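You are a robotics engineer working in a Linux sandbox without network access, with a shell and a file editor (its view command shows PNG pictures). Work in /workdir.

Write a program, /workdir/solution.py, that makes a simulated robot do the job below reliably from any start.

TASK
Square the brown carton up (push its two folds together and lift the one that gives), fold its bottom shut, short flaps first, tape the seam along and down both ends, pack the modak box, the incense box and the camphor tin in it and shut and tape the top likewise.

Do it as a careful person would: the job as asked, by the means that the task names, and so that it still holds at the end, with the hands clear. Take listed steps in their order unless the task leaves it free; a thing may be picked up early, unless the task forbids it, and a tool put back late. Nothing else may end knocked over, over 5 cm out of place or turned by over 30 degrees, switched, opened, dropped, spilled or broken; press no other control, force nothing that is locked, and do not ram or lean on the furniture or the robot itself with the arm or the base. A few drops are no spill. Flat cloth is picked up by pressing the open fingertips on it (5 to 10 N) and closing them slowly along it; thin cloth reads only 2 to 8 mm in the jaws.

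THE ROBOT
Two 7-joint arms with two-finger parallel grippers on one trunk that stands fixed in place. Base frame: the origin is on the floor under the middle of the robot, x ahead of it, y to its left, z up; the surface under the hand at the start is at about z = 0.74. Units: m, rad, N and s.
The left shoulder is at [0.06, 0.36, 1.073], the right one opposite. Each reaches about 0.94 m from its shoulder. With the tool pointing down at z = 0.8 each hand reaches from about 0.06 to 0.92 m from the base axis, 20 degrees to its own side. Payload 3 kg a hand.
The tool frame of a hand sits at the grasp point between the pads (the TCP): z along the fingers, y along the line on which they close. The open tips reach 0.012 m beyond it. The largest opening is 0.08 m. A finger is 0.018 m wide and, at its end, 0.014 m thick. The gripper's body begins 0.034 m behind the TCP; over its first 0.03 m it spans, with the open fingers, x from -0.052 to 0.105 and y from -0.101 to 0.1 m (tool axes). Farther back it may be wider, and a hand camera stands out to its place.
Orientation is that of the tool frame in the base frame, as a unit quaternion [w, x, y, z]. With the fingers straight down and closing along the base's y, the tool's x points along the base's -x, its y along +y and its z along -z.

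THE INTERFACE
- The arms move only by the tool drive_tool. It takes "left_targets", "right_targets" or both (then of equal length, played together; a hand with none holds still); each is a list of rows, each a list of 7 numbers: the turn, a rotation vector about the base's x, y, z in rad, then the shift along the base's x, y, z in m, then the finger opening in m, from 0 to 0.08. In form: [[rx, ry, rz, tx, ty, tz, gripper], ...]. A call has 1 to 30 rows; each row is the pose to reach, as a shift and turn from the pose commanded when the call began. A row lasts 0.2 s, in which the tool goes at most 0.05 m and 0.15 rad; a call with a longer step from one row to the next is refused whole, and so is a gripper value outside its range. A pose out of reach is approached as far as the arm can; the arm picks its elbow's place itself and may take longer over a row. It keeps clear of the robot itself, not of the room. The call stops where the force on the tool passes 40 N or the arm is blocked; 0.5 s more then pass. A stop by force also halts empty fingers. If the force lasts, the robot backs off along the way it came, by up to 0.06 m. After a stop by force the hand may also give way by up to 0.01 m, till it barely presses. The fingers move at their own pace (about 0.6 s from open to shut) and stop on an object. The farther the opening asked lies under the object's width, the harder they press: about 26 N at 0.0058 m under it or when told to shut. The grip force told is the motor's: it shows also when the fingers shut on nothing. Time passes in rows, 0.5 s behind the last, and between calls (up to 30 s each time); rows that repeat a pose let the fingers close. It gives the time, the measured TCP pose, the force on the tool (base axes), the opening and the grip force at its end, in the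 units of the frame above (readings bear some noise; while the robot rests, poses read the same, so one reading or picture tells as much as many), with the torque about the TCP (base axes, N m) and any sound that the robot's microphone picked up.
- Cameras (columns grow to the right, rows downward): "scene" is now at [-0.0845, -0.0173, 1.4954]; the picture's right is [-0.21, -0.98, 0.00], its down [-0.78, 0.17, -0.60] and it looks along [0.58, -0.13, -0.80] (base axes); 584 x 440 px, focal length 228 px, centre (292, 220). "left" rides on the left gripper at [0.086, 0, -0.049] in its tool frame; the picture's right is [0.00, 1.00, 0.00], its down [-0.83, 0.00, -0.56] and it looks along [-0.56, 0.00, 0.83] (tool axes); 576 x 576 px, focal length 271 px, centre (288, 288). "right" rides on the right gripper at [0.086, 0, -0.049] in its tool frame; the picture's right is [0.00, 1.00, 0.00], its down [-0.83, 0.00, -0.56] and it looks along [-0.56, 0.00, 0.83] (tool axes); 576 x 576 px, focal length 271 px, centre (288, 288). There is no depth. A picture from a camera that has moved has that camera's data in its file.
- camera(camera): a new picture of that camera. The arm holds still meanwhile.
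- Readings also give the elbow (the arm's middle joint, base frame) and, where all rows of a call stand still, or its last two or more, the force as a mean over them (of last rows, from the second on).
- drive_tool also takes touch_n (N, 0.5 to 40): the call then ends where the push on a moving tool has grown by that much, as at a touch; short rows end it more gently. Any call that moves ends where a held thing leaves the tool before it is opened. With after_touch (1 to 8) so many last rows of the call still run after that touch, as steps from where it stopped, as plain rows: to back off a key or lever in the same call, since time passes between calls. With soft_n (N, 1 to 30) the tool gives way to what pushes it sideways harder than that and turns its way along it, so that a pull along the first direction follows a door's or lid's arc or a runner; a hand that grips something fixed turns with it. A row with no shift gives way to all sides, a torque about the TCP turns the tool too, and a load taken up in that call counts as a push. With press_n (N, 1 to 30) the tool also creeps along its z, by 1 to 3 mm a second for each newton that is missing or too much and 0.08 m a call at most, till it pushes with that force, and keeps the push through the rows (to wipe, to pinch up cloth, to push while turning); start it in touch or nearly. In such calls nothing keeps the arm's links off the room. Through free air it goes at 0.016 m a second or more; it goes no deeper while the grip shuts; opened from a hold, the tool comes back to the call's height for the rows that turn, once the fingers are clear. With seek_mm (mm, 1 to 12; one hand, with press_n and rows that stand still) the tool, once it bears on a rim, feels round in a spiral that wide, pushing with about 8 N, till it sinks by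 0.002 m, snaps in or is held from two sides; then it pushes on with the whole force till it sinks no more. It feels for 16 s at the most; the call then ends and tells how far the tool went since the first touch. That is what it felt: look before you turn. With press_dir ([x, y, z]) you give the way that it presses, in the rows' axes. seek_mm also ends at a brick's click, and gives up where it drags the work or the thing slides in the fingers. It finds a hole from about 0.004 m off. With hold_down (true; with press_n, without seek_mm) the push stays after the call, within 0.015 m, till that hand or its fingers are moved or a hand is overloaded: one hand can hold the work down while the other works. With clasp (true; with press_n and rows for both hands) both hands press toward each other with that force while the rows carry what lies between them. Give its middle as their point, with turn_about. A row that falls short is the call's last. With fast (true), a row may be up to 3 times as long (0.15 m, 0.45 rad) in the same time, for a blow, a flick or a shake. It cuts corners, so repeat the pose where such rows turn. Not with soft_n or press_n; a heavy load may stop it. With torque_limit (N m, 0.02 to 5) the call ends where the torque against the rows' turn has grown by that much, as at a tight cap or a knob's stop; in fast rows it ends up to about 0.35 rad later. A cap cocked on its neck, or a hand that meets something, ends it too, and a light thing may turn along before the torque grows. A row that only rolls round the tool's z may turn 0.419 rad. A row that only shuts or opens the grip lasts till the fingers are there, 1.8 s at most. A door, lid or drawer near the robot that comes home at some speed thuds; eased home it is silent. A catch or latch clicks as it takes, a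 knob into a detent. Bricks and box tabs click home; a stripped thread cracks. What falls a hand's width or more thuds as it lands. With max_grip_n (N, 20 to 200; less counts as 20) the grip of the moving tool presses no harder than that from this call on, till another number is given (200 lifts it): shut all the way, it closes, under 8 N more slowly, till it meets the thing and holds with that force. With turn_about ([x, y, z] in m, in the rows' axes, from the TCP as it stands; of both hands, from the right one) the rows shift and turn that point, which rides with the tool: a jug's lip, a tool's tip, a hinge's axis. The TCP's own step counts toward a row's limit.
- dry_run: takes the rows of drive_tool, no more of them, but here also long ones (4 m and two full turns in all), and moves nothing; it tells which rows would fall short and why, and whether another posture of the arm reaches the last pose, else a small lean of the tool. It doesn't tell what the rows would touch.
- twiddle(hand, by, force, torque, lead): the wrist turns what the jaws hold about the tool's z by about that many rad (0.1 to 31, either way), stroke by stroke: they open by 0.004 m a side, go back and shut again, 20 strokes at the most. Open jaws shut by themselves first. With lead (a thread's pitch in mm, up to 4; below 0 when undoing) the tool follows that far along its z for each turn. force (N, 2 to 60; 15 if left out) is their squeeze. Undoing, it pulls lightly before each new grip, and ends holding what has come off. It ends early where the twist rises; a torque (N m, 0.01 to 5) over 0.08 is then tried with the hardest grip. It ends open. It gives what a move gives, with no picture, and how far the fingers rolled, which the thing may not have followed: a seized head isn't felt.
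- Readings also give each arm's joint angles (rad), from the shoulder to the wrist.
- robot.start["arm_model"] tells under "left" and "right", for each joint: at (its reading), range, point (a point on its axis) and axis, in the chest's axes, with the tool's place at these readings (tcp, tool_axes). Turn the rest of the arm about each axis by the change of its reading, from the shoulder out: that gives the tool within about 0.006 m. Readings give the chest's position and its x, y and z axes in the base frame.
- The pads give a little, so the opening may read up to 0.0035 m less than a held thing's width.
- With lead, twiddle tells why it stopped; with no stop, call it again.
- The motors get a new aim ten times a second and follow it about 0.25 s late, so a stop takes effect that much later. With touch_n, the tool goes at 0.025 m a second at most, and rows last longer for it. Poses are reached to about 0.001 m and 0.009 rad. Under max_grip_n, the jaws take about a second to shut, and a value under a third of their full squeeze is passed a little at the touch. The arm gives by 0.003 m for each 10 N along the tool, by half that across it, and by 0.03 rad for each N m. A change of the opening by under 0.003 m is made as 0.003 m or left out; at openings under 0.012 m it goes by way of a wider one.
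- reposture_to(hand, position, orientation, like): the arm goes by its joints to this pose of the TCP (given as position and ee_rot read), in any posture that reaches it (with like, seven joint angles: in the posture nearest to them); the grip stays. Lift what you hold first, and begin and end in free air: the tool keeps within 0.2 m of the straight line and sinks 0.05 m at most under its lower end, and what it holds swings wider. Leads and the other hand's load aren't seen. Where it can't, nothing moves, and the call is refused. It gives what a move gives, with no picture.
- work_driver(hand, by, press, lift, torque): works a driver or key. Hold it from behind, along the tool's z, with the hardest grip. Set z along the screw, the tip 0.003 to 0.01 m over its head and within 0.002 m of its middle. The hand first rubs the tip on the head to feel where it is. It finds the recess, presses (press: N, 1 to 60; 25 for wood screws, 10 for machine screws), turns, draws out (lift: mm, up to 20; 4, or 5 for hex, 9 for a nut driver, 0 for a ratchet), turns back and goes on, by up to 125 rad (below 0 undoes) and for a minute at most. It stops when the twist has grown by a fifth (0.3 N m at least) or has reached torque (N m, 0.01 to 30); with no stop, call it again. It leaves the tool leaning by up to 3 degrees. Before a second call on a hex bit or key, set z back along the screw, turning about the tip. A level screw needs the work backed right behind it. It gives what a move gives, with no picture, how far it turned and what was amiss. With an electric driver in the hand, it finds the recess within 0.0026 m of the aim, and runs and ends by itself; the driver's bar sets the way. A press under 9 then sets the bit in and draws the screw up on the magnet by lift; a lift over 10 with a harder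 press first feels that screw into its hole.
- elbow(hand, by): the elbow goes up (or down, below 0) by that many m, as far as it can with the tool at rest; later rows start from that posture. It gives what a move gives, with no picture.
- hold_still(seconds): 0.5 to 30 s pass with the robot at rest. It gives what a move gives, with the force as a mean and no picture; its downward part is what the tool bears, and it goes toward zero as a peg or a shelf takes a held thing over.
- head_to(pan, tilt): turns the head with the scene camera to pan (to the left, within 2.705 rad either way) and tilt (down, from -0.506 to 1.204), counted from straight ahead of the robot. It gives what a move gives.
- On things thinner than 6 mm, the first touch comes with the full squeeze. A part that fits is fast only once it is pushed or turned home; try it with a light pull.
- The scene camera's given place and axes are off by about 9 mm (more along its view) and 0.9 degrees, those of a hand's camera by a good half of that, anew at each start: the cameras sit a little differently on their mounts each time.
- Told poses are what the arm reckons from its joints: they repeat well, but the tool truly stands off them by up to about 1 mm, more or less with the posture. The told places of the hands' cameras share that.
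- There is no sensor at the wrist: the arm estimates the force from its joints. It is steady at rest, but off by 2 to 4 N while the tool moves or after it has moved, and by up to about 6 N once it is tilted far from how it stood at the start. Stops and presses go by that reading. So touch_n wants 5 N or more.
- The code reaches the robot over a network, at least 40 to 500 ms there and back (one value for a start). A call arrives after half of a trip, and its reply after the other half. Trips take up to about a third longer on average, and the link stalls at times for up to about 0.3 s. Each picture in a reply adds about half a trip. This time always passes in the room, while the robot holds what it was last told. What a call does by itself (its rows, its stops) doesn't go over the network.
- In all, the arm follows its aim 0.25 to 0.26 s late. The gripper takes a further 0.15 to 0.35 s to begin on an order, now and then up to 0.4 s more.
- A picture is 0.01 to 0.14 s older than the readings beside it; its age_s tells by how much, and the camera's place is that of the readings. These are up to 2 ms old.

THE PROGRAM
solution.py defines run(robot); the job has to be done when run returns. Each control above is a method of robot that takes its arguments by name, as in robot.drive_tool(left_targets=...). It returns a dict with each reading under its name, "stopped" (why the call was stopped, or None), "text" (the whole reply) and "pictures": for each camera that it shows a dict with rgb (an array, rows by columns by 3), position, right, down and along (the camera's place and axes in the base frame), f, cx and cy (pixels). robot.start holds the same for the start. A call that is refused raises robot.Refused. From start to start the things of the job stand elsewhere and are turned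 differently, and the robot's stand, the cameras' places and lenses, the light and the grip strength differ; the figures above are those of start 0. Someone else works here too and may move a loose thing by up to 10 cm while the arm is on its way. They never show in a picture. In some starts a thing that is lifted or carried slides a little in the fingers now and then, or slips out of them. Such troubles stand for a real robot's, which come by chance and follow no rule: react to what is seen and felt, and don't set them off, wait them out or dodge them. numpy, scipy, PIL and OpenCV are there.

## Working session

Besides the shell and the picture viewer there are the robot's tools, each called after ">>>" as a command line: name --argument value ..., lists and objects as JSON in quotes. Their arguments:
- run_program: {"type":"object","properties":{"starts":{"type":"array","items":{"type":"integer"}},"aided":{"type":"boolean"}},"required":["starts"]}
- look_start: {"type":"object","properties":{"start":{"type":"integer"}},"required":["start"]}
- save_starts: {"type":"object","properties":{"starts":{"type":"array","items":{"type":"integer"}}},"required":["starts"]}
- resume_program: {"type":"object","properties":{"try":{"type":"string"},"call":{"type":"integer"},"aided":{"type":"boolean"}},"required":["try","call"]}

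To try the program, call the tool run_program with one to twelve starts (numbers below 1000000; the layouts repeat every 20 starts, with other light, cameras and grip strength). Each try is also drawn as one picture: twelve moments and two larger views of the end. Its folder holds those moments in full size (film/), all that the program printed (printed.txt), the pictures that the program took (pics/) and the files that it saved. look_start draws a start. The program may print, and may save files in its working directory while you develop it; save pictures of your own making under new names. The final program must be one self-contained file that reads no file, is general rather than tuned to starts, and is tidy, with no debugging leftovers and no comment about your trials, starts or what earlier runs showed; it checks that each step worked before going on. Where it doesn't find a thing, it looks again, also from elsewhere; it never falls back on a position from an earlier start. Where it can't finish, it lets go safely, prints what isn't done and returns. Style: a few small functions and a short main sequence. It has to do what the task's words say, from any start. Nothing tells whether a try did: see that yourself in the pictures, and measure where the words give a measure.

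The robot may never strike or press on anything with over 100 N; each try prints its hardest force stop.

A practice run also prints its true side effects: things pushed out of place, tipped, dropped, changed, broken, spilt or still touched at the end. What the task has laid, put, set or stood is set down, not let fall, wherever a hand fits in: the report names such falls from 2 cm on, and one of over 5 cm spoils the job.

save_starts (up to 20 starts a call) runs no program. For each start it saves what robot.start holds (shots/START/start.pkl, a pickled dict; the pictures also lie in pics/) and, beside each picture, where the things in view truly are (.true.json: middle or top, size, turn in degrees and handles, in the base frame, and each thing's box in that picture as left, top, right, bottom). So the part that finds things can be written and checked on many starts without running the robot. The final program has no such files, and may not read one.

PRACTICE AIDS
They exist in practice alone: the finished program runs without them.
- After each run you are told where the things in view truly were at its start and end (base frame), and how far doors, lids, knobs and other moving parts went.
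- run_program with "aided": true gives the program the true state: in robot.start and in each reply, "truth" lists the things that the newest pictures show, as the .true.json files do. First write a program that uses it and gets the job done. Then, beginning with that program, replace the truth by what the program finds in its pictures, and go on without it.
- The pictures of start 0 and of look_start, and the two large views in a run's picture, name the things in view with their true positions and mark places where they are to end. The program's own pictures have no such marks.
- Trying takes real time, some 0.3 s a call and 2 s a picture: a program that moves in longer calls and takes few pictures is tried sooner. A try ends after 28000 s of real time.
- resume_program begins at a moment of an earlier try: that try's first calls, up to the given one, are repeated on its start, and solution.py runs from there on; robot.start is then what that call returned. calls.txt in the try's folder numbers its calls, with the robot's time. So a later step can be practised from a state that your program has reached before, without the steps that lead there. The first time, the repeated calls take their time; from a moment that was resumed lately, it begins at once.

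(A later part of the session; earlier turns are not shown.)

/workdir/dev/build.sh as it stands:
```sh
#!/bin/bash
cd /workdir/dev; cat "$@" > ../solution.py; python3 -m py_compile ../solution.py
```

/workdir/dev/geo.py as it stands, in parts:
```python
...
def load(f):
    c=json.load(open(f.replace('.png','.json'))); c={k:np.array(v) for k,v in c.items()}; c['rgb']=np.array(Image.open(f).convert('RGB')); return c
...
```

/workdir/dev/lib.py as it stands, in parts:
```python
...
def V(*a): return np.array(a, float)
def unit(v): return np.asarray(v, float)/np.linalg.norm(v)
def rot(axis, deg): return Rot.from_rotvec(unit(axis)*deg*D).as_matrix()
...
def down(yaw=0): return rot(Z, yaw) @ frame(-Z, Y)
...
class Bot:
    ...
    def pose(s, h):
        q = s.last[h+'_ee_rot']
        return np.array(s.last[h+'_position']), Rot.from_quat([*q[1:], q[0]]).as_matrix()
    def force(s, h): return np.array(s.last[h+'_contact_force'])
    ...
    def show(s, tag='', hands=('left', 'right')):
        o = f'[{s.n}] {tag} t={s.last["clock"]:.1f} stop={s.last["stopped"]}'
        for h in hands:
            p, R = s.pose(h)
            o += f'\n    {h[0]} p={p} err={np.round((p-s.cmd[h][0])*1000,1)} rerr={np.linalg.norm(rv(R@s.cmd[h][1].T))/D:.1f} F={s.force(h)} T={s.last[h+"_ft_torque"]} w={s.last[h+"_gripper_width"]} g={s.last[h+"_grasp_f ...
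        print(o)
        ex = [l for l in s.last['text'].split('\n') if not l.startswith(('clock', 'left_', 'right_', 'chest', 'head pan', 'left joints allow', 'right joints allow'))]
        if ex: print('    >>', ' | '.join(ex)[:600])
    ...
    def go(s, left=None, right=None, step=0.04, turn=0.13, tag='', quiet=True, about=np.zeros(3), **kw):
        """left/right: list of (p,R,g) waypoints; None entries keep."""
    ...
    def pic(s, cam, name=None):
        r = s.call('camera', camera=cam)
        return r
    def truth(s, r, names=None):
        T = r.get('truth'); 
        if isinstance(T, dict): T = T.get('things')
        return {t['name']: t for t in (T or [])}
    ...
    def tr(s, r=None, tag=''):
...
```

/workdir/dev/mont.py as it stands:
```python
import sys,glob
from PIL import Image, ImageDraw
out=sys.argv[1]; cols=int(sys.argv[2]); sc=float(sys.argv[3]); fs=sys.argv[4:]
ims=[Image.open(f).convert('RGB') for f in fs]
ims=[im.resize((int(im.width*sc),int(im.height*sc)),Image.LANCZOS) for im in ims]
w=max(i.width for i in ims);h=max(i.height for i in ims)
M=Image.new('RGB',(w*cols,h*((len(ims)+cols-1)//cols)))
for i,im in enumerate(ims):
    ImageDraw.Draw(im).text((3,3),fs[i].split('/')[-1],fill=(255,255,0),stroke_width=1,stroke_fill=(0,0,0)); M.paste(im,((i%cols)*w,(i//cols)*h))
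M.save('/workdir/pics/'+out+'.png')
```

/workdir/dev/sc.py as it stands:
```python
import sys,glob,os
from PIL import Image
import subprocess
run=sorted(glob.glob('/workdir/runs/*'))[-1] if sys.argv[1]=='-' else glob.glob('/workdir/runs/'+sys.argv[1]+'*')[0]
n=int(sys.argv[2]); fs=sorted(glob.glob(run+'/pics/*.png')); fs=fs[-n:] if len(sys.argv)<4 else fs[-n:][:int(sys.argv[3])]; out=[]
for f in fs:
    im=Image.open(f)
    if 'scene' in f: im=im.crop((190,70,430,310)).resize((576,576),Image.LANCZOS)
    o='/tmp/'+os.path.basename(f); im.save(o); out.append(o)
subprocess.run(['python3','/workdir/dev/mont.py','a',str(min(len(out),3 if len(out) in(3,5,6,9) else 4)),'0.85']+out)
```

```bash
cd /workdir/dev; cat > e21.py <<'E'
def run(robot):
    b = Bot(robot); b.show()
    def rep(t): print(t, 'FL', (Q.T@b.force('left')).round(0),'FR', (Q.T@b.force('right')).round(0),end=''); b.tr()
    C=V(.470,-.160,.839); Q=rot(Z,3)
    def P(x,y,h,R,g=None): return C+Q@V(x,y,h)-Q@R@V(0,0,.0107),Q@R,g   # fingertip
    A=rot(Y,-15)@down(0); B=rot(Y,15)@down(180)
    b.go(left=[P(-.05,.15,.22,down(30),0.),P(-.07,.05,.2,A),P(-.05,0,.1,A)],right=[P(0,-.2,.22,down(100),0.),P(.08,-.05,.2,B),P(.05,0,.1,B)]); b.show()
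    def arc(th,r):
        t=th*D; return .072+r*np.sin(t)-.012*np.cos(t), r*np.cos(t)+.003*np.sin(t)
    def to(L): return b.go(left=[P(-arc(*a)[0],0,arc(*a)[1],A) for a in L],right=[P(arc(*a)[0],0,arc(*a)[1],B) for a in L],step=.01)
    b.pic('scene')
    to([(-8,.055),(0,.055),(15,.055),(30,.052)]); rep(30)
    to([(45,.05),(60,.048)]); rep(60)
    to([(75,.046),(90,.045),(100,.045)]); rep(100); b.pic('scene')
    b.go(left=[P(-.1,0,.08,A),P(-.1,.2,.2,down(-30))],right=[P(.1,0,.08,B),P(.05,-.3,.25,down(90))]); b.pic('scene'); rep('free')
    for n,t in b.truth(b.pic('scene')).items():
        if 'brown' not in n: print(n,t['centre'],t['yaw'])
E
./build.sh lib.py e21.py
```

```text
(no output)
```

>>> resume_program --try "038_start15" --call 173 --aided true

```text
start 15: the program ran to its end; ended at 416 s after 9 calls; force stops 0; side effects: none; picture: runs/039_start15/film.png
truly, at the start (base frame, m): modak box middle [0.37, 0.11, 0.76], turned -90.0 degrees; brown carton inside top [0.417, -0.13, 0.813], turned -90.0 degrees; incense box middle [0.47, 0.11, 0.755], turned -90.0 degrees; camphor tin middle [0.57, 0.11, 0.757], turned -90.0 degrees; carton leaflet middle [0.76, -0.18, 0.873], turned -90.0 degrees; brown carton back top flap middle [0.543, -0.27, 0.751], turned to 0.0 degrees (shut 90.0, open 0.0); brown carton back wall middle [0.46, -0.27, 0.751], turned to 178.0 degrees (shut 90.0, open 0.0); brown carton front top flap middle [0.543, -0.13, 0.742], turned to 0.0 degrees (shut 90.0, open 0.0); red tape gun middle [0.47, -0.5, 0.769], turned 10.0 degrees; brown carton left top flap middle [0.539, -0.1, 0.748], turned to 0.0 degrees (shut 90.0, open 0.0); brown carton back bottom flap middle [0.376, -0.27, 0.751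], turned to 0.0 degrees (shut 90.0, open 0.0); brown carton left wall middle [0.46, -0.1, 0.748], turned to 2.0 degrees (shut 90.0, open 0.0); brown carton front bottom flap middle [0.376, -0.13, 0.742], turned to 0.0 degrees (shut 90.0, open 0.0); brown carton left bottom flap middle [0.38, -0.1, 0.748], turned to 0.0 degrees (shut 90.0, open 0.0)
truly, at the end (base frame, m): brown carton middle [0.542, -0.156, 0.79], turned -87.0 degrees; modak box middle [0.37, 0.11, 0.76], turned -90.0 degrees; brown carton inside top [0.47, -0.16, 0.748], turned -87.0 degrees; incense box middle [0.47, 0.11, 0.755], turned -90.0 degrees; camphor tin middle [0.57, 0.11, 0.757], turned -90.0 degrees; brown carton left top flap middle [0.465, -0.057, 0.87], turned to -1.1 degrees (shut 90.0, open 0.0); brown carton back top flap middle [0.371, -0.164, 0.861], turned to -50.9 degrees (shut 90.0, open 0.0); brown carton left wall middle [0.465, -0.058, 0.79], turned to 90.1 degrees (shut 90.0, open 0.0); brown carton right top flap middle [0.475, -0.26, 0.87], turned to 1.5 degrees (shut 90.0, open 0.0); brown carton back wall middle [0.398, -0.163, 0.79], turned to 89.9 degrees (shut 90.0, open 0.0); red tape gun middle [0.471, -0.5, 0.769], turned 10.0 degrees; brown carton front top flap middle [0.57, -0.155, 0.86], turned to -51.3 degrees (shut 90.0, open 0.0); brown carton left bottom flap middle [0.467, -0.093, 0.746], turned to 89.8 degrees (shut 90.0, open 0.0); brown carton right wall middle [0.475, -0.261, 0.79], turned to 90.1 degrees (shut 90.0, open 0.0); brown carton back bottom flap middle [0.434, -0.161, 0.742], turned to 90.0 degrees (shut 90.0, open 0.0); brown carton front bottom flap middle [0.506, -0.158, 0.742], turned to 90.1 degrees (shut 90.0, open 0.0)
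truly, parts that move: brown carton back top flap turns from 90 (shut) to 0 (open) degrees: 0 at the start, -97.9 to 1.1 on the way, -50.9 at the end; brown carton back wall turns from 90 (shut) to 0 (open) degrees: 178 at the start, 89.9 to 178 on the way, 89.9 at the end; brown carton front top flap turns from 90 (shut) to 0 (open) degrees: 0 at the start, -98.7 to 0 on the way, -51.3 at the end; brown carton left top flap turns from 90 (shut) to 0 (open) degrees: 0 at the start, -1.1 to 0 on the way, -1.1 at the end; brown carton back bottom flap turns from 90 (shut) to 0 (open) degrees: 0 at the start, 0 to 90.2 on the way, 90 at the end; brown carton left wall turns from 90 (shut) to 0 (open) degrees: 2 at the start, 2 to 90.1 on the way, 90.1 at the end; brown carton front bottom flap turns from 90 (shut) to 0 (open) degrees: 0 at the start, 0 to 90.3 on the way, 90.1 at the end; brown carton left bottom flap turns from 90 (shut) to 0 (open) degrees: 0 at the start, 0 to 90 on the way, 89.8 at the end
[0]  t=393.8 stop=None
    l p=[0.4601 0.0381 0.9879] err=[0. 0. 0.] rerr=0.0 F=[-1.5 -0.8 -0.8] T=[-0.21, -0.14, 0.23] w=0.0 g=26.7 q=[ 1.57 -0.13 -0.97  2.5   1.24  0.54  1.15]
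    r p=[ 0.4811 -0.3584  0.9882] err=[0. 0. 0.] rerr=0.0 F=[-2.9  0.2 -1.1] T=[-0.04, -0.24, -0.2] w=0.0598 g=0.1 q=[-0.05 -0.13 -0.19  2.48  0.72  1.14 -2.29]
    >> taken
[1]  t=401.9 stop=None
    l p=[ 0.4079 -0.1424  0.9922] err=[-9.4 20.4 42.9] rerr=0.4 F=[-1.5 -0.1 -0.5] T=[-0.06, -0.08, 0.09] w=0.0 g=26.3 q=[ 1.54  0.25 -0.55  2.04 -0.15  0.76  1.16]
    r p=[ 0.5337 -0.1733  0.9829] err=[ 11.  -16.1  33.6] rerr=0.1 F=[-1.2 -0.8  0.7] T=[0.18, -0.16, -0.23] w=0.0 g=23.9 q=[ 2.18 -0.7  -1.67  2.08 -0.59  1.31 -2.38]
    >> left hand out of reach, approached as far as the arm can: row 23 (row 23: the arm would meet the other arm; short by 0.011 m and 0.0 rad) | stops so far: 2, the hardest at 43 N
[1]  t=401.9 stop=None
    l p=[ 0.4079 -0.1424  0.9922] err=[0. 0. 0.] rerr=0.0 F=[-1.5 -0.1 -0.5] T=[-0.06, -0.08, 0.09] w=0.0 g=26.3 q=[ 1.54  0.25 -0.55  2.04 -0.15  0.76  1.16]
    r p=[ 0.5337 -0.1733  0.9829] err=[0. 0. 0.] rerr=0.0 F=[-1.2 -0.8  0.7] T=[0.18, -0.16, -0.23] w=0.0 g=23.9 q=[ 2.18 -0.7  -1.67  2.08 -0.59  1.31 -2.38]
    >> left hand out of reach, approached as far as the arm can: row 23 (row 23: the arm would meet the other arm; short by 0.011 m and 0.0 rad) | stops so far: 2, the hardest at 43 N
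30 FL [5. 1. 3.] FR [-7.  1.  4.]    TR  btf=-28 bw=90 rtf=2 ltf=-1 fbf=90 bbf=90 lw=90 rw=90 rbf=90 lbf=90 | carton [0.542, -0.156, 0.79] y-87.0 t90 bwp [0.405, -0.263, 0.79]
60 FL [2. 0. 6.] FR [-5.  0.  3.]    TR  btf=-61 bw=90 rtf=2 ltf=-1 fbf=90 bbf=90 rw=90 lw=90 rbf=90 lbf=90 | carton [0.542, -0.156, 0.79] y-87.0 t90 bwp [0.405, -0.263, 0.79]
100 FL [ 1. -0.  5.] FR [-3.  1.  5.]    TR  btf=-98 bw=90 fbf=90 bbf=90 rtf=2 ltf=-1 rw=90 lw=90 rbf=90 lbf=90 | carton [0.542, -0.156, 0.79] y-87.0 t90 bwp [0.405, -0.263, 0.79]
free FL [-1. -0. -1.] FR [-0. -0.  0.]    TR  btf=-51 lw=90 rtf=2 ftf=-51 lbf=90 bbf=90 rw=90 fbf=90 rbf=90
modak box [0.37, 0.11, 0.76] -90.0
incense box [0.47, 0.11, 0.755] -90.0
camphor tin [0.57, 0.11, 0.757] -90.0
red tape gun [0.471, -0.5, 0.769] 10.0
```

```bash
cd /workdir/dev; cat > e22.py <<'E'
def run(robot):
    b = Bot(robot)
    def rep(t):
        print(t, 'FL', (Q.T@b.force('left')).round(0),b.last['left_gripper_width'],'tip',(b.pose('left')[0][2]-.0107).round(4),end=''); T=b.tr()
        print('      ',[(n[:3],T[n]['centre'],T[n]['yaw'],T[n]['tilt']) for n in T if n[:3] in('mod','inc','cam')])
    C=V(.470,-.160,0); Q=rot(Z,3)
    def P(x,y,h,R,g=None): return C+Q@V(x,y,h)-Q@R@V(0,0,.0107),Q@R,g   # fingertip
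    def W(p,z,R,g=None): return V(p[0],p[1],z+.0107),R,g
    b.go(right=(V(.45,-.55,1.1),down(40)))
    for p,top,w,dep,yaw,y,zt in(((.37,.11),.78,.055,.009,-90,-.04,.797),((.47,.11),.77,.045,.02,-90,-.04,.798),((.57,.11),.775,.049,.008,-180,.04,.797)):
        R=down(yaw)
        b.go(left=[W(p,1.0,R,w+.02),W(p,top+.03,R)]); b.go(left=W(p,top-dep,R),step=.012); b.go(left=(None,None,0.)); b.go(left=W(p,.99,R)); b.pic('scene'); rep('lift')
        R=down(-90 if y<0 else -270)
        b.go(left=[P(0,y,.99,R),P(0,y,.88,R)]); b.go(left=P(0,y,.83,R),step=.012); rep('83')
        b.go(left=P(0,y,.805,R),step=.005); rep('805'); b.pic('scene')
        b.go(left=P(0,y,zt,R),step=.005); rep('low')
        if top!=.77: b.go(left=P(0,y,zt-.004,R),step=.005); rep('lower')
        b.go(left=[(None,None,w+.008),(None,),(None,),(None,)]); rep('open')
        b.go(left=P(0,y,.98,R),step=.02); b.pic('left'); rep('up')
E
./build.sh lib.py e22.py; tail -1 ../runs/039_start15/calls.txt
```

```text
182 415.9 s camera
```

>>> resume_program --try "039_start15" --call 182 --aided true

```text
start 15: the program ran to its end; ended at 505 s after 42 calls; force stops 0; side effects: none; picture: runs/040_start15/film.png
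truly, at the start (base frame, m): modak box middle [0.37, 0.11, 0.76], turned -90.0 degrees; brown carton inside top [0.417, -0.13, 0.813], turned -90.0 degrees; incense box middle [0.47, 0.11, 0.755], turned -90.0 degrees; camphor tin middle [0.57, 0.11, 0.757], turned -90.0 degrees; carton leaflet middle [0.76, -0.18, 0.873], turned -90.0 degrees; brown carton back top flap middle [0.543, -0.27, 0.751], turned to 0.0 degrees (shut 90.0, open 0.0); brown carton back wall middle [0.46, -0.27, 0.751], turned to 178.0 degrees (shut 90.0, open 0.0); brown carton front top flap middle [0.543, -0.13, 0.742], turned to 0.0 degrees (shut 90.0, open 0.0); red tape gun middle [0.47, -0.5, 0.769], turned 10.0 degrees; brown carton left top flap middle [0.539, -0.1, 0.748], turned to 0.0 degrees (shut 90.0, open 0.0); brown carton back bottom flap middle [0.376, -0.27, 0.751], turned to 0.0 degrees (shut 90.0, open 0.0); brown carton left wall middle [0.46, -0.1, 0.748], turned to 2.0 degrees (shut 90.0, open 0.0); brown carton front bottom flap middle [0.376, -0.13, 0.742], turned to 0.0 degrees (shut 90.0, open 0.0); brown carton left bottom flap middle [0.38, -0.1, 0.748], turned to 0.0 degrees (shut 90.0, open 0.0)
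truly, at the end (base frame, m): brown carton middle [0.542, -0.156, 0.79], turned -87.0 degrees; modak box middle [0.474, -0.202, 0.767], turned -87.0 degrees; brown carton inside top [0.47, -0.16, 0.748], turned -87.0 degrees; incense box middle [0.473, -0.201, 0.802], turned -87.0 degrees; camphor tin middle [0.47, -0.123, 0.765], turned -177.0 degrees; brown carton left top flap middle [0.465, -0.057, 0.87], turned to -1.1 degrees (shut 90.0, open 0.0); brown carton back top flap middle [0.371, -0.164, 0.861], turned to -50.9 degrees (shut 90.0, open 0.0); brown carton front top flap middle [0.57, -0.155, 0.86], turned to -51.3 degrees (shut 90.0, open 0.0); brown carton right top flap middle [0.475, -0.26, 0.87], turned to 1.4 degrees (shut 90.0, open 0.0); brown carton left wall middle [0.465, -0.058, 0.79], turned to 90.1 degrees (shut 90.0, open 0.0); brown carton back wall middle [0.398, -0.163, 0.79], turned to 89.9 degrees (shut 90.0, open 0.0); brown carton right wall middle [0.475, -0.261, 0.79], turned to 90.1 degrees (shut 90.0, open 0.0); brown carton left bottom flap middle [0.466, -0.094, 0.745], turned to 89.7 degrees (shut 90.0, open 0.0); brown carton back bottom flap middle [0.434, -0.161, 0.742], turned to 90.0 degrees (shut 90.0, open 0.0); brown carton front bottom flap middle [0.506, -0.158, 0.742], turned to 90.0 degrees (shut 90.0, open 0.0); brown carton right bottom flap middle [0.474, -0.226, 0.745], turned to 89.7 degrees (shut 90.0, open 0.0)
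truly, parts that move: brown carton back top flap turns from 90 (shut) to 0 (open) degrees: 0 at the start, -97.9 to 1.1 on the way, -50.9 at the end; brown carton back wall turns from 90 (shut) to 0 (open) degrees: 178 at the start, 89.9 to 178 on the way, 89.9 at the end; brown carton front top flap turns from 90 (shut) to 0 (open) degrees: 0 at the start, -98.7 to 0 on the way, -51.3 at the end; brown carton left top flap turns from 90 (shut) to 0 (open) degrees: 0 at the start, -1.1 to 0 on the way, -1.1 at the end; brown carton back bottom flap turns from 90 (shut) to 0 (open) degrees: 0 at the start, 0 to 90 on the way, 90 at the end; brown carton left wall turns from 90 (shut) to 0 (open) degrees: 2 at the start, 2 to 90.1 on the way, 90.1 at the end; brown carton front bottom flap turns from 90 (shut) to 0 (open) degrees: 0 at the start, 0 to 90.2 on the way, 90 at the end; brown carton left bottom flap turns from 90 (shut) to 0 (open) degrees: 0 at the start, 0 to 89.8 on the way, 89.7 at the end
.748]
       [('mod', [0.474, -0.202, 0.767], -87.0, 0), ('inc', [0.473, -0.201, 0.802], -87.0, 0)]
lift FL [ 0. -0. -1.] 0.0473 tip 0.99    TR  ltf=-1 lw=90 ftf=-51 lbf=90 btf=-51 rtf=1 fbf=90 bw=90 bbf=90 rw=90 | carton [0.542, -0.156, 0.79] y-87.0 t90 bwp [0.405, -0.263, 0.79] in [0.47, -0.16, 0.748]
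       [('mod', [0.474, -0.202, 0.767], -87.0, 0), ('inc', [0.473, -0.201, 0.802], -87.0, 0)]
83 FL [-1.  1.  0.] 0.0473 tip 0.8307    TR  ltf=-1 lw=90 bw=90 lbf=90 btf=-51 ftf=-51 bbf=90 fbf=90 rbf=90 rtf=1 rw=90 | carton [0.542, -0.156, 0.79] y-87.0 t90 bwp [0.405, -0.263, 0.79] in [0.47, -0.16, 0.748]
       [('mod', [0.474, -0.202, 0.767], -87.0, 0), ('inc', [0.473, -0.201, 0.802], -87.0, 0), ('cam', [0.468, -0.121, 0.821], -177.0, 0)]
805 FL [-2.  0.  6.] 0.0473 tip 0.8083    TR  lw=90 lbf=90 ltf=-1 bw=90 bbf=90 fbf=90 ftf=-58 btf=-58 rbf=90 rw=90 rtf=1 | carton [0.542, -0.156, 0.79] y-87.0 t90 bwp [0.405, -0.263, 0.79] in [0.47, -0.16, 0.748]
       [('mod', [0.474, -0.202, 0.767], -87.0, 0), ('inc', [0.473, -0.201, 0.802], -87.0, 0), ('cam', [0.468, -0.121, 0.798], -177.0, 0)]
low FL [-3.  1. 12.] 0.0473 tip 0.8027    TR  lw=90 lbf=90 bw=90 ltf=-1 fbf=90 bbf=90 ftf=-68 btf=-69 rbf=90 rw=90 rtf=1 | carton [0.542, -0.156, 0.79] y-87.0 t90 bwp [0.405, -0.263, 0.79] in [0.47, -0.16, 0.748]
       [('mod', [0.474, -0.202, 0.767], -87.0, 0), ('inc', [0.473, -0.201, 0.802], -87.0, 0), ('cam', [0.469, -0.122, 0.793], -177.0, 1)]
lower FL [ 1.  2. 13.] 0.0473 tip 0.8002    TR  lw=90 lbf=90 bw=90 fbf=90 ltf=-1 bbf=90 ftf=-75 btf=-75 rbf=90 rw=90 rtf=1 | carton [0.542, -0.156, 0.79] y-87.0 t90 bwp [0.405, -0.263, 0.79] in [0.47, -0.16, 0.748]
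       [('mod', [0.474, -0.202, 0.767], -87.0, 0), ('inc', [0.473, -0.201, 0.802], -87.0, 0), ('cam', [0.469, -0.122, 0.791], -177.0, 1)]
open FL [-2.  1.  1.] 0.057 tip 0.8052    TR  lw=90 lbf=90 ltf=-1 bw=90 fbf=90 bbf=90 ftf=-64 btf=-64 rbf=90 rw=90 rtf=1 | carton [0.542, -0.156, 0.79] y-87.0 t90 bwp [0.405, -0.263, 0.79] in [0.47, -0.16, 0.748]
       [('mod', [0.474, -0.202, 0.767], -87.0, 0), ('inc', [0.473, -0.201, 0.802], -87.0, 0), ('cam', [0.47, -0.123, 0.765], -177.0, 0)]
up FL [-1. -0. -0.] 0.057 tip 0.98    TR  ltf=-1 btf=-51 ftf=-51 rtf=1 lw=90 bw=90 rw=90 lbf=90 bbf=90 fbf=90 rbf=90 | carton [0.542, -0.156, 0.79] y-87.0 t90 bwp [0.405, -0.263, 0.79] in [0.47, -0.16, 0.748]
       [('mod', [0.474, -0.202, 0.767], -87.0, 0), ('inc', [0.473, -0.201, 0.802], -87.0, 0), ('cam', [0.47, -0.123, 0.765], -177.0, 0)]
```

```bash
cd /workdir; cut -c1-200 runs/040_start15/printed.txt | sed 's/| carton.*//' | head -28; python3 dev/sc.py - 6; tail -1 runs/040_start15/calls.txt
```

```text
lift FL [-1.  1. -2.] 0.0546 tip 0.9903    TR  ltf=-1 lw=90 btf=-51 lbf=90 bw=90 ftf=-51 rtf=2 bbf=90 fbf=90 rw=90 
       [('mod', [0.369, 0.109, 0.979], -90.0, 0), ('inc', [0.47, 0.11, 0.755], -90.0, 0), ('cam', [0.57, 0.11, 0.757], -90.0, 0)]
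83 FL [-1.  0. -1.] 0.0546 tip 0.8307    TR  rtf=2 rw=90 bw=90 rbf=90 btf=-51 ftf=-51 fbf=90 bbf=90 lbf=90 ltf=-1 lw=90 
       [('mod', [0.472, -0.2, 0.819], -87.0, 0), ('inc', [0.47, 0.11, 0.755], -90.0, 0), ('cam', [0.57, 0.11, 0.757], -90.0, 0)]
805 FL [-2. -0.  4.] 0.0546 tip 0.8081    TR  rw=90 rbf=90 rtf=2 bw=90 fbf=90 bbf=90 ftf=-59 btf=-56 lbf=90 lw=90 ltf=-1 
       [('mod', [0.472, -0.201, 0.797], -87.0, 0), ('inc', [0.47, 0.11, 0.755], -90.0, 0), ('cam', [0.57, 0.11, 0.757], -90.0, 0)]
low FL [-0.  0. 10.] 0.0546 tip 0.8031    TR  rw=90 rbf=90 rtf=2 bw=90 fbf=90 bbf=90 ftf=-69 btf=-66 lbf=90 lw=90 ltf=-1 
       [('mod', [0.473, -0.201, 0.792], -87.0, 0), ('inc', [0.47, 0.11, 0.755], -90.0, 0), ('cam', [0.57, 0.11, 0.757], -90.0, 0)]
lower FL [ 0. -0. 11.] 0.0546 tip 0.8006    TR  rw=90 rbf=90 rtf=2 bw=90 fbf=90 bbf=90 ftf=-75 btf=-73 lbf=90 lw=90 ltf=-1 
       [('mod', [0.473, -0.201, 0.789], -87.0, 0), ('inc', [0.47, 0.11, 0.755], -90.0, 0), ('cam', [0.57, 0.11, 0.757], -90.0, 0)]
open FL [-2.  1.  3.] 0.0626 tip 0.8048    TR  rw=90 rbf=90 rtf=1 bw=90 fbf=90 bbf=90 ftf=-66 btf=-62 lbf=90 lw=90 ltf=-1 
       [('mod', [0.474, -0.202, 0.767], -87.0, 0), ('inc', [0.47, 0.11, 0.755], -90.0, 0), ('cam', [0.57, 0.11, 0.757], -90.0, 0)]
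up FL [-2.  1.  0.] 0.0626 tip 0.9804    TR  rtf=1 btf=-51 ftf=-51 ltf=-1 rw=90 bw=90 lw=90 rbf=90 bbf=90 fbf=90 lbf=90 
       [('mod', [0.474, -0.202, 0.767], -87.0, 0), ('inc', [0.47, 0.11, 0.755], -90.0, 0), ('cam', [0.57, 0.11, 0.757], -90.0, 0)]
lift FL [-2. -0. -1.] 0.0437 tip 0.9909    TR  ltf=-1 lw=90 ftf=-51 btf=-51 lbf=90 bw=90 rtf=1 fbf=90 bbf=90 rbf=90 rw=90 
       [('mod', [0.474, -0.202, 0.767], -87.0, 0)]
83 FL [-2. -1.  1.] 0.0437 tip 0.8303    TR  rtf=1 rw=90 bw=90 rbf=90 ftf=-51 btf=-51 fbf=90 bbf=90 lbf=90 ltf=-1 lw=90 
       [('mod', [0.474, -0.202, 0.767], -87.0, 0), ('inc', [0.472, -0.2, 0.835], -87.0, 0), ('cam', [0.57, 0.11, 0.757], -90.0, 0)]
805 FL [-2.  1.  6.] 0.0437 tip 0.8082    TR  rw=90 rbf=90 rtf=1 bw=90 fbf=90 bbf=90 ftf=-59 btf=-56 lbf=90 lw=90 ltf=-1 
       [('mod', [0.474, -0.202, 0.767], -87.0, 0), ('inc', [0.473, -0.201, 0.813], -87.0, 0), ('cam', [0.57, 0.11, 0.757], -90.0, 0)]
low FL [-1.  1. 10.] 0.0437 tip 0.804    TR  rw=90 rbf=90 rtf=1 bw=90 fbf=90 bbf=90 ftf=-67 btf=-65 lbf=90 lw=90 ltf=-1 
       [('mod', [0.474, -0.202, 0.767], -87.0, 0), ('inc', [0.473, -0.201, 0.809], -87.0, 0)]
open FL [-2.  1.  3.] 0.0528 tip 0.8067    TR  rw=90 rbf=90 rtf=1 bw=90 fbf=90 bbf=90 ftf=-62 btf=-59 lbf=90 lw=90 ltf=-1 
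       [('mod', [0.474, -0.202, 0.767], -87.0, 0), ('inc', [0.473, -0.201, 0.802], -87.0, 0)]
up FL [-1.  1. -1.] 0.0528 tip 0.9803    TR  rtf=1 ftf=-51 btf=-51 ltf=-1 rw=90 bw=90 lw=90 rbf=90 fbf=90 bbf=90 lbf=90 
       [('mod', [0.474, -0.202, 0.767], -87.0, 0), ('inc', [0.473, -0.201, 0.802], -87.0, 0)]
lift FL [ 0. -0. -1.] 0.0473 tip 0.99    TR  ltf=-1 lw=90 ftf=-51 lbf=90 btf=-51 rtf=1 fbf=90 bw=90 bbf=90 rw=90 
       [('mod', [0.474, -0.202, 0.767], -87.0, 0), ('inc', [0.473, -0.201, 0.802], -87.0, 0)]
224 505.0 s camera
```

View /workdir/pics/a.png

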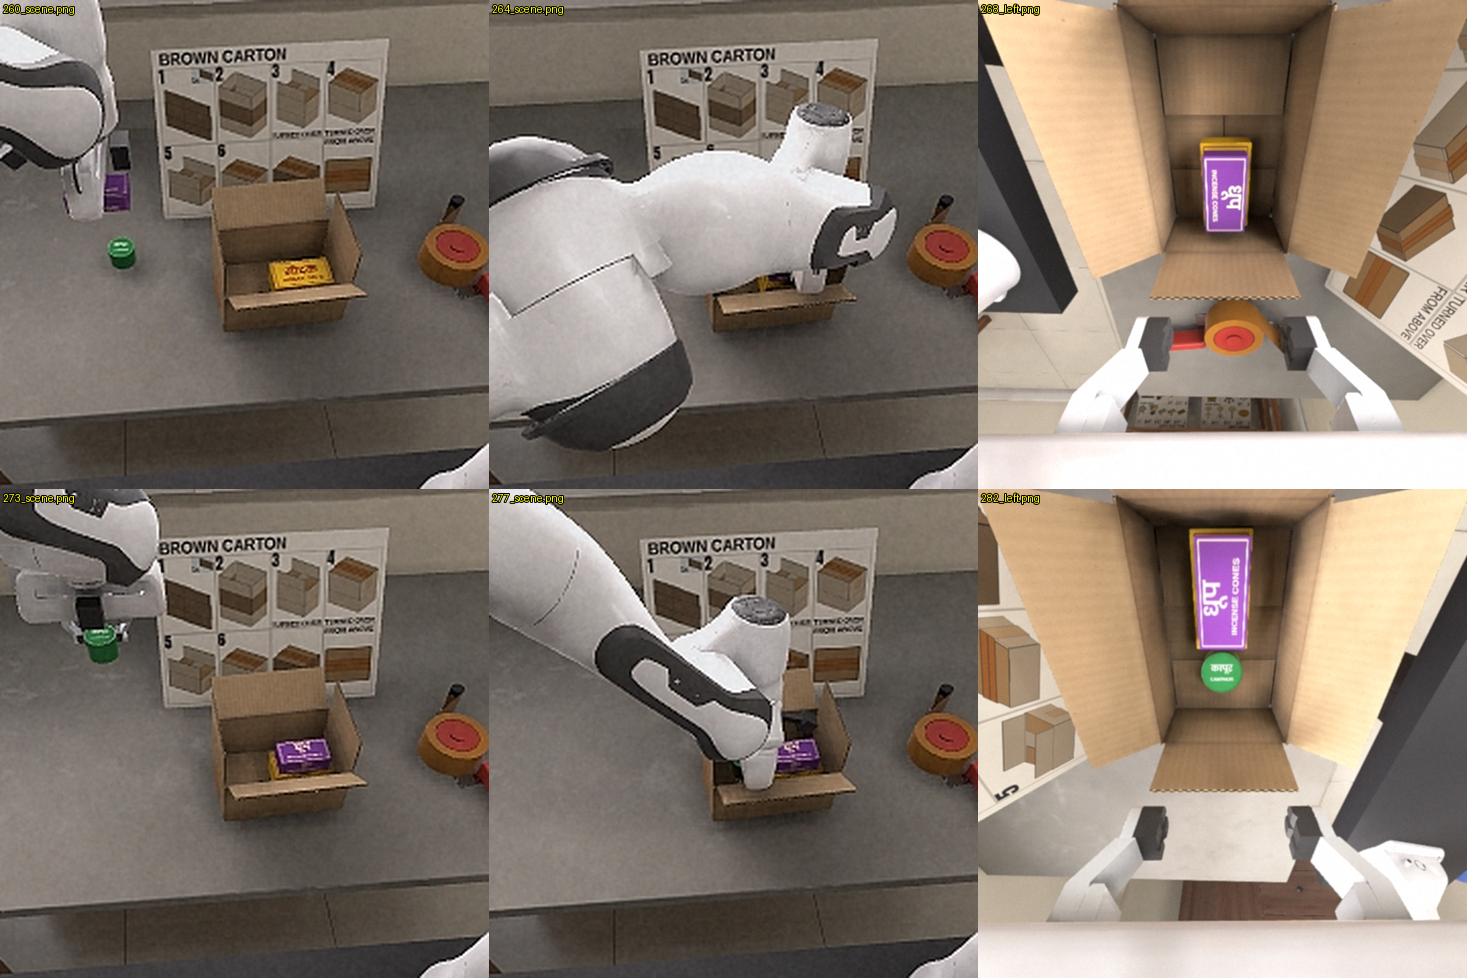

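```bash
cd /workdir; cat dev/e17.py; cut -c1-230 runs/032_start15/printed.txt | head -30; cut -c1-150 runs/007_start15/printed.txt | head -14; cat dev/k5.py
```

```text
def run(robot):
    b = Bot(robot)
    def rep(t): print(t, 'FL', (Q.T@b.force('left')).round(0),'FR', (Q.T@b.force('right')).round(0),np.round(b.last['left_joint angles'],1),np.round(b.last['right_joint angles'],1),end=''); T=b.truth(b.last); t=T.get('brown carton',{}); print(t.get('centre'),t.get('yaw'),t.get('tilt'))
    C=V(.418,-.159,.907); Q=rot(Z,-33)
    def P(x,y,h,R,g=None): return C+Q@V(x,y,h)-Q@R@V(0,0,.012),Q@R,g   # fingertip
    A=down(0)
    b.go(left=[(V(.45,.15,1.1),down(-30)),P(0,0,.07,A,.08)]); b.go(left=P(0,0,-.002,A),step=.01); rep('press')
    C=V(.48,-.16,.907); Q=rot(Z,5)
    b.go(left=P(0,0,-.002,A),step=.015,turn=.08); rep('drag')
    b.go(left=[P(0,0,.07,A),P(0,.2,.12,A)],step=.03)
    c,yaw=b.box(); print(c,yaw); Q=rot(Z,yaw)
    def H(sg,rho,z,d):
        tau=50*np.cos(rho*D); R=Q@rot(Y,-rho)@rot(X,-sg*(90-tau))@down(sg*90)
        return V(c[0],c[1],z)+Q@V(0,sg*(.1033+d+.008*abs(np.sin(tau*D))),0)-R@V(0,0,.012),R,.06
    def to(L,**k): return b.go(left=[H(1,*a) for a in L],right=[H(-1,*a) for a in L],**k)
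    to([(0,.98,.06),(0,.832,.02)]); rep('near')
    for d in(.002,0,-.002): to([(0,.832,d)],step=.005); rep(d)
    to([(0,.9,-.002)],step=.015); rep('up'); b.pic('scene')
    for r in(45,90,135,180):
        to([(a,.9,-.002) for a in np.linspace(r-45,r,7)[1:]],step=.015); b.pic('scene'); rep(r)
    to([(180,.825,-.002)],step=.012); rep('low')
    to([(180,.814,-.002)],step=.004); rep('down')
    to([(180,.814,.004),(180,.83,.02),(180,.98,.06)],step=.02); b.pic('scene'); rep('free')
press FL [-3. -0.  9.] FR [-1. -0.  0.] [ 1.6  0.6 -0.7  1.9  0.5  0.9  0.1] [ 0.  -0.5 -0.5  2.4 -0.2  1.2 -0.3][0.359, -0.12, 0.859] -123.0 90
drag FL [-7. -2.  9.] FR [-1.  1.  0.] [ 1.6  0.7 -0.8  1.7  0.6  1.   0.6] [ 0.  -0.5 -0.5  2.4 -0.2  1.2 -0.3][0.4, -0.152, 0.859] -97.0 90
[ 0.4705 -0.16    0.859 ] -7.055186061096663
near FL [-2. -2.  1.] FR [-2. -0.  0.] [ 1.5  0.6 -0.9  2.2  1.7  1.   0.9] [ 0.2  0.1 -0.3  2.6  1.3  0.8  0.6][0.399, -0.151, 0.859] -97.0 90
0.002 FL [-2. -0. -0.] FR [-2. -1.  0.] [ 1.5  0.6 -0.9  2.2  1.7  1.   0.9] [ 0.3  0.1 -0.2  2.6  1.3  0.7  0.6][0.399, -0.151, 0.859] -97.0 90
0 FL [-2.  2.  0.] FR [-2. -4. -0.] [ 1.5  0.6 -0.9  2.2  1.7  1.   0.9] [ 0.3  0.1 -0.2  2.6  1.3  0.7  0.6][0.399, -0.152, 0.859] -97.0 90
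-0.002 FL [-2.  5.  0.] FR [-2. -7. -0.] [ 1.5  0.6 -0.9  2.2  1.7  1.   0.9] [ 0.3  0.1 -0.2  2.6  1.3  0.7  0.6][0.399, -0.151, 0.859] -97.0 90
up FL [-2.  3.  2.] FR [-3. -0.  1.] [ 1.6  0.5 -1.   2.2  1.5  0.9  1. ] [ 0.3 -0.1 -0.2  2.7  1.1  0.8  0.8][0.399, -0.152, 0.859] -97.0 90
45 FL [-1.  3.  1.] FR [-4. -4. -1.] [ 1.7  0.5 -1.   2.4  2.4  1.  -0.2] [ 0.2 -0.1 -0.3  2.8  1.9  1.  -0.5][0.399, -0.151, 0.859] -97.0 90
90 FL [-2.  3.  2.] FR [-5. -3.  2.] [ 1.4  0.9 -1.   2.3  2.3  2.  -0.9] [ 0.1  0.4 -0.4  2.5  1.5  1.8 -1.3][0.412, -0.153, 0.859] -97.0 90
135 FL [-3.  7.  0.] FR [-3. -5. -1.] [ 1.5  1.2 -1.3  2.   2.   2.1 -1.6] [ 0.2  0.3 -0.4  2.3  1.   1.5 -1.9][0.447, -0.157, 0.859] -97.0 90
180 FL [-3.  0.  1.] FR [-3.  0. -1.] [ 1.9  1.4 -1.5  2.2  2.1  1.7 -2. ] [ 0.4 -0.1 -0.3  2.7  1.1  0.8 -2.3][0.446, -0.157, 0.859] -97.0 90
[20]  t=381.2 stop=stopped in row 4 (right hand): the force on the tool passed its limit at 53 N (the readings are from after the stop); the commanded pose is now the measured one
    l p=[ 0.4902 -0.0452  0.9059] err=[ 5.6  0.5 71.7] rerr=2.6 F=[-0.3  0.4 -1.5] T=[-0.15, -0.09, 0.18] w=0.0598 g=0.1 q=[ 1.93  1.34 -1.52  2.24  2.09  1.66 -2.02]
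    r p=[ 0.4619 -0.2775  0.906 ] err=[ 5.5 -3.2 71.8] rerr=3.2 F=[-1.1  1.1 -0.2] T=[-0.03, -0.1, -0.04] w=0.0598 g=0.1 q=[ 0.36 -0.08 -0.34  2.69  1.17  0.75 -2.43]
    >> stops so far: 3, the hardest at 53 N | stopped in row 4 (right hand): the force on the tool passed its limit at 53 N (the readings are from after the stop); the commanded pose is now the measured one
low FL [-0.  0. -2.] FR [-1.  1. -0.] [ 1.9  1.3 -1.5  2.2  2.1  1.7 -2. ] [ 0.4 -0.1 -0.3  2.7  1.2  0.7 -2.4][0.45, -0.158, 0.859] -98.0 90
down FL [-3.  6.  1.] FR [-2. -6. -0.] [ 1.9  1.4 -1.4  2.2  2.2  1.6 -2. ] [ 0.4  0.2 -0.3  2.6  1.4  0.8 -2.6][0.45, -0.157, 0.859] -97.0 90
free FL [-1. -1.  0.] FR [-2.  1. -1.] [ 1.9  1.3 -1.7  2.3  1.9  1.9 -2. ] [ 0.2 -0.3 -0.4  2.7  0.7  0.9 -2.1][0.45, -0.158, 0.859] -97.0 90
sq FR [ -0.4 -28.5   1.7] FL [-1.7 28.1  8.6]    TR  lw=2 bw=178 ltf=0 lbf=0 btf=0 ftf=0 bbf=0 fbf=0 bwp [0.459, -0.37, 0.749] in [0.418, -0.13, 0.813
10 FR [ -0.3 -30.2   2.5] FL [-0.9 27.5  5.6]    TR  lw=10 bw=170 ltf=0 lbf=0 btf=0 ftf=0 bbf=0 fbf=0 bwp [0.459, -0.367, 0.769] in [0.418, -0.129, 0.
34 FR [-1.8 -5.6  0.1] FL [-0.8  6.5  0.2]    TR  lw=30 ltf=0 lbf=0 bw=150 ftf=0 btf=0 fbf=0 bbf=0 bwp [0.459, -0.379, 0.821] in [0.417, -0.158, 0.817
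50 FR [-1.2 -7.6  6.7] FL [-1.1 12.5 -1.2]    TR  lw=52 ltf=0 lbf=0 bw=128 btf=0 ftf=0 bbf=0 fbf=0 bwp [0.46, -0.37, 0.849] in [0.418, -0.182, 0.818]
66 FR [-2.3 -3.3  1.1] FL [-0.5  3.   0.1]    TR  lw=74 ltf=0 lbf=0 bw=106 btf=0 ftf=0 bbf=0 fbf=0 bwp [0.459, -0.351, 0.873] in [0.417, -0.206, 0.823
78 FR [-1.9 -1.5 -1.3] FL [-1.5  3.3 -0.7]    TR  lw=86 ltf=0 lbf=0 bw=94 btf=0 ftf=0 bbf=0 fbf=0 bwp [0.458, -0.335, 0.881] in [0.417, -0.217, 0.826]
90 FR [-2.  -1.5  1.8] FL [-0.6  2.  -1.4]    TR  lw=98 ltf=0 lbf=0 bw=82 btf=0 ftf=0 bbf=0 fbf=0 bwp [0.459, -0.317, 0.883] in [0.417, -0.226, 0.829]
rel FR [-1.3  0.1  0.6] FL [-0.7  1.7 -0.7]    TR  lw=95 rbf=-0 ltf=0 lbf=0 bw=85 btf=0 ftf=0 bbf=0 fbf=0 | carton [0.459, -0.214, 0.758] y-90.0 t9 bw
rel FR [-1.   0.7 -1.1] FL [-0.4  1.7 -0.4]    TR  lw=92 rbf=-0 ltf=0 lbf=0 bw=88 btf=0 ftf=0 bbf=0 fbf=0 | carton [0.459, -0.214, 0.758] y-90.0 t9 bw
rel FR [-1.4  0.9 -1.1] FL [-0.7  1.6 -0.6]    TR  lw=88 rbf=-0 ltf=0 lbf=0 bw=92 btf=0 ftf=0 bbf=0 fbf=0 | carton [0.459, -0.214, 0.759] y-90.0 t8 bw
rel FR [-1.1 -1.2 -0.2] FL [-0.2  1.3 -0.5]    TR  lw=78 rbf=-0 ltf=0 lbf=0 bw=102 btf=0 bbf=0 ftf=0 fbf=0 | carton [0.459, -0.214, 0.761] y-90.0 t7 b
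rel FR [-2.6  0.8 -1.2] FL [-0.5  1.  -0.2]    TR  lw=64 ltf=0 lbf=0 bw=116 rbf=-0 btf=0 bbf=0 ftf=0 fbf=0 | carton [0.459, -0.214, 0.761] y-90.0 t6 b
wait FR [-2.5  0.5 -1.1] FL [-0.4  1.4 -0.4]    TR  lw=64 ltf=0 lbf=0 bw=116 rbf=-0 btf=0 bbf=0 ftf=0 fbf=0 | carton [0.459, -0.214, 0.761] y-90.0 t6 
from k3 import *
spots=(((.37,-.15),.22),((.37,-.2),.25),((.43,-.24),.28),((.51,-.15),.25))
for h,sg,q0 in(('left',1,ql0),('right',-1,qr0)):
 for way in(1,-1):
  for y0 in ((-270,90) if h=='left' else (-90,270)):
   for yaw in (0,15):
    s=''
    for c,d in spots:
        Q=rot(Z,yaw)
        def P(rho,z): 
            R=Q@rot(Y,way*rho)@rot(X,-sg*(90-50*np.cos(rho*D)))@down(sg*90); return V(*c,z)+Q@V(0,sg*.105,0)-R@V(0,0,.012),R
        W=[(V(.45,c[1]+sg*.25,1.05),down(y0*k)) for k in(.33,.66,.9)]+[P(0,.83),P(0,.92)]+[P(r,.92) for r in range(20,181,20)]+[P(180,.82)]
        o=follow(h,W,q0,.005)[3:]; C=[caps(h,q) for q in o]
        A=ARM[h]; M=np.min([np.minimum(q-A.rng[:,0],A.rng[:,1]-q) for q in o],0)
        s+=' | m %.2f j%d e %.3f s %.2f lf %.2f lo %.2f'%(M.min(),M.argmin()+1,max(err(h,q,w[0]) for q,w in zip(o,W[3:])),min(selfclear(k) for k in C)[0],min(leaf(k,c[0]+d) for k in C),min(min(a[2],b[2])-r for k in C for n,(a,b,r) in k.items() if n!='base'))
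    print(h[0],way,y0,yaw,s)
```

```bash
cd /workdir/dev; cat > lay2.py <<'E'
import json,numpy as np,pickle
from lib import *
LAY={}
for s in range(20):
    T={}
    import glob
    for f in sorted(glob.glob(f'/workdir/shots/{s}/pics/*.true.json')):
        for t in json.load(open(f))['things']: T.setdefault(t['name'],t)
    LAY[s]=T
def corners(t):
    Q=rot(Z,t['yaw']); return np.array([V(*t['centre'])+Q@V(i*t['size'][0]/2,j*t['size'][1]/2,0) for i in(-1,1) for j in(-1,1)])
if __name__=='__main__':
  for s,T in LAY.items():
    yl=min([corners(T[n])[:,1].min() for n in('modak box','incense box')]+[T['camphor tin']['centre'][1]-.0245])
    g=T['red tape gun']; Q=rot(Z,g['yaw']); roll=V(*g['handles'][0])+Q@V(.122,.027,0)
    lw,bw=V(*T['brown carton left wall']['centre']),V(*T['brown carton back wall']['centre']); d=unit((lw-bw)*V(1,1,0)); c=lw-.1*d
    lf=T['carton leaflet']
    print(s,'flat',c[:2].round(3),round(np.degrees(np.arctan2(d[1],d[0]))-90),'goods edge %.3f'%yl,'roll',roll[:2].round(3),'free %.3f'%(yl-roll[1]-.06),'leaf',lf['centre'],lf['yaw'],T['modak box']['foot_top_z'], g['size'],lf['size'])
E
python3 lay2.py
```

```text
Traceback (most recent call last):
  File "/workdir/dev/lay2.py", line 17, in <module>
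    lf=T['carton leaflet']
       ~^^^^^^^^^^^^^^^^^^
KeyError: 'carton leaflet'
```

```bash
cd /workdir/dev; sed -i "s/lf=T\['carton leaflet'\]/lf=T.get('carton leaflet',dict(centre=None,yaw=None,size=None))/; s/, g\['size'\],lf\['size'\])/)/" lay2.py; python3 lay2.py
```

```text
0 flat [ 0.465 -0.287] -32 goods edge -0.069 roll [ 0.533 -0.563] free 0.434 leaf None None [0.74, 0.78]
1 flat [ 0.464 -0.199] -3 goods edge 0.088 roll [ 0.49  -0.465] free 0.494 leaf [0.788, -0.173, 0.873] -100.0 [0.74, 0.78]
2 flat [ 0.503 -0.288] 26 goods edge -0.060 roll [ 0.485 -0.553] free 0.433 leaf [0.808, -0.261, 0.873] -82.0 [0.74, 0.78]
3 flat [ 0.458 -0.192] -3 goods edge 0.053 roll [ 0.513 -0.493] free 0.486 leaf [0.807, -0.172, 0.873] -91.0 [0.74, 0.78]
4 flat [ 0.423 -0.254] -4 goods edge -0.012 roll [ 0.441 -0.518] free 0.446 leaf [0.757, -0.243, 0.873] -97.0 [0.74, 0.78]
5 flat [ 0.433 -0.124] -7 goods edge 0.102 roll [ 0.5   -0.444] free 0.486 leaf [0.744, -0.112, 0.873] -102.0 [0.74, 0.78]
6 flat [ 0.384 -0.179] -1 goods edge 0.099 roll [ 0.459 -0.434] free 0.473 leaf [0.693, -0.1, 0.873] -82.0 [0.74, 0.78]
7 flat [ 0.467 -0.265] 25 goods edge -0.021 roll [ 0.478 -0.537] free 0.456 leaf [0.764, -0.206, 0.873] -93.0 [0.74, 0.78]
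8 flat [ 0.404 -0.159] -14 goods edge 0.097 roll [ 0.482 -0.425] free 0.463 leaf [0.806, -0.125, 0.873] -87.0 [0.74, 0.78]
9 flat [ 0.463 -0.292] 9 goods edge -0.074 roll [ 0.5   -0.554] free 0.420 leaf [0.751, -0.266, 0.873] -89.0 [0.74, 0.78]
10 flat [ 0.442 -0.179] 21 goods edge 0.041 roll [ 0.451 -0.487] free 0.468 leaf [0.753, -0.173, 0.873] -101.0 [0.74, 0.78]
11 flat [ 0.481 -0.251] -15 goods edge 0.011 roll [ 0.523 -0.534] free 0.485 leaf [0.853, -0.204, 0.873] -85.0 [0.74, 0.78]
12 flat [ 0.555 -0.113] -6 goods edge 0.102 roll [ 0.58  -0.435] free 0.477 leaf [0.858, -0.105, 0.873] -100.0 [0.74, 0.78]
13 flat [ 0.378 -0.168] -9 goods edge 0.070 roll [ 0.459 -0.425] free 0.435 leaf [0.717, -0.147, 0.873] -89.0 [0.74, 0.78]
14 flat [ 0.405 -0.132] 20 goods edge 0.071 roll [ 0.449 -0.427] free 0.438 leaf [0.739, -0.135, 0.873] -94.0 [0.74, 0.78]
15 flat [ 0.46 -0.2 ] 0 goods edge 0.060 roll [ 0.496 -0.485] free 0.485 leaf [0.76, -0.18, 0.873] -90.0 [0.74, 0.78]
16 flat [ 0.479 -0.17 ] -13 goods edge 0.036 roll [ 0.507 -0.486] free 0.463 leaf [0.774, -0.176, 0.873] -88.0 [0.74, 0.78]
17 flat [ 0.469 -0.137] -8 goods edge 0.137 roll [ 0.536 -0.396] free 0.472 leaf [0.832, -0.071, 0.873] -101.0 [0.74, 0.78]
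18 flat [ 0.41 -0.25] 0 goods edge 0.010 roll [ 0.446 -0.535] free 0.485 leaf [0.71, -0.23, 0.873] -90.0 [0.74, 0.78]
19 flat [ 0.48  -0.127] -6 goods edge 0.075 roll [ 0.483 -0.418] free 0.433 leaf [0.781, -0.147, 0.873] -83.0 [0.74, 0.78]
```

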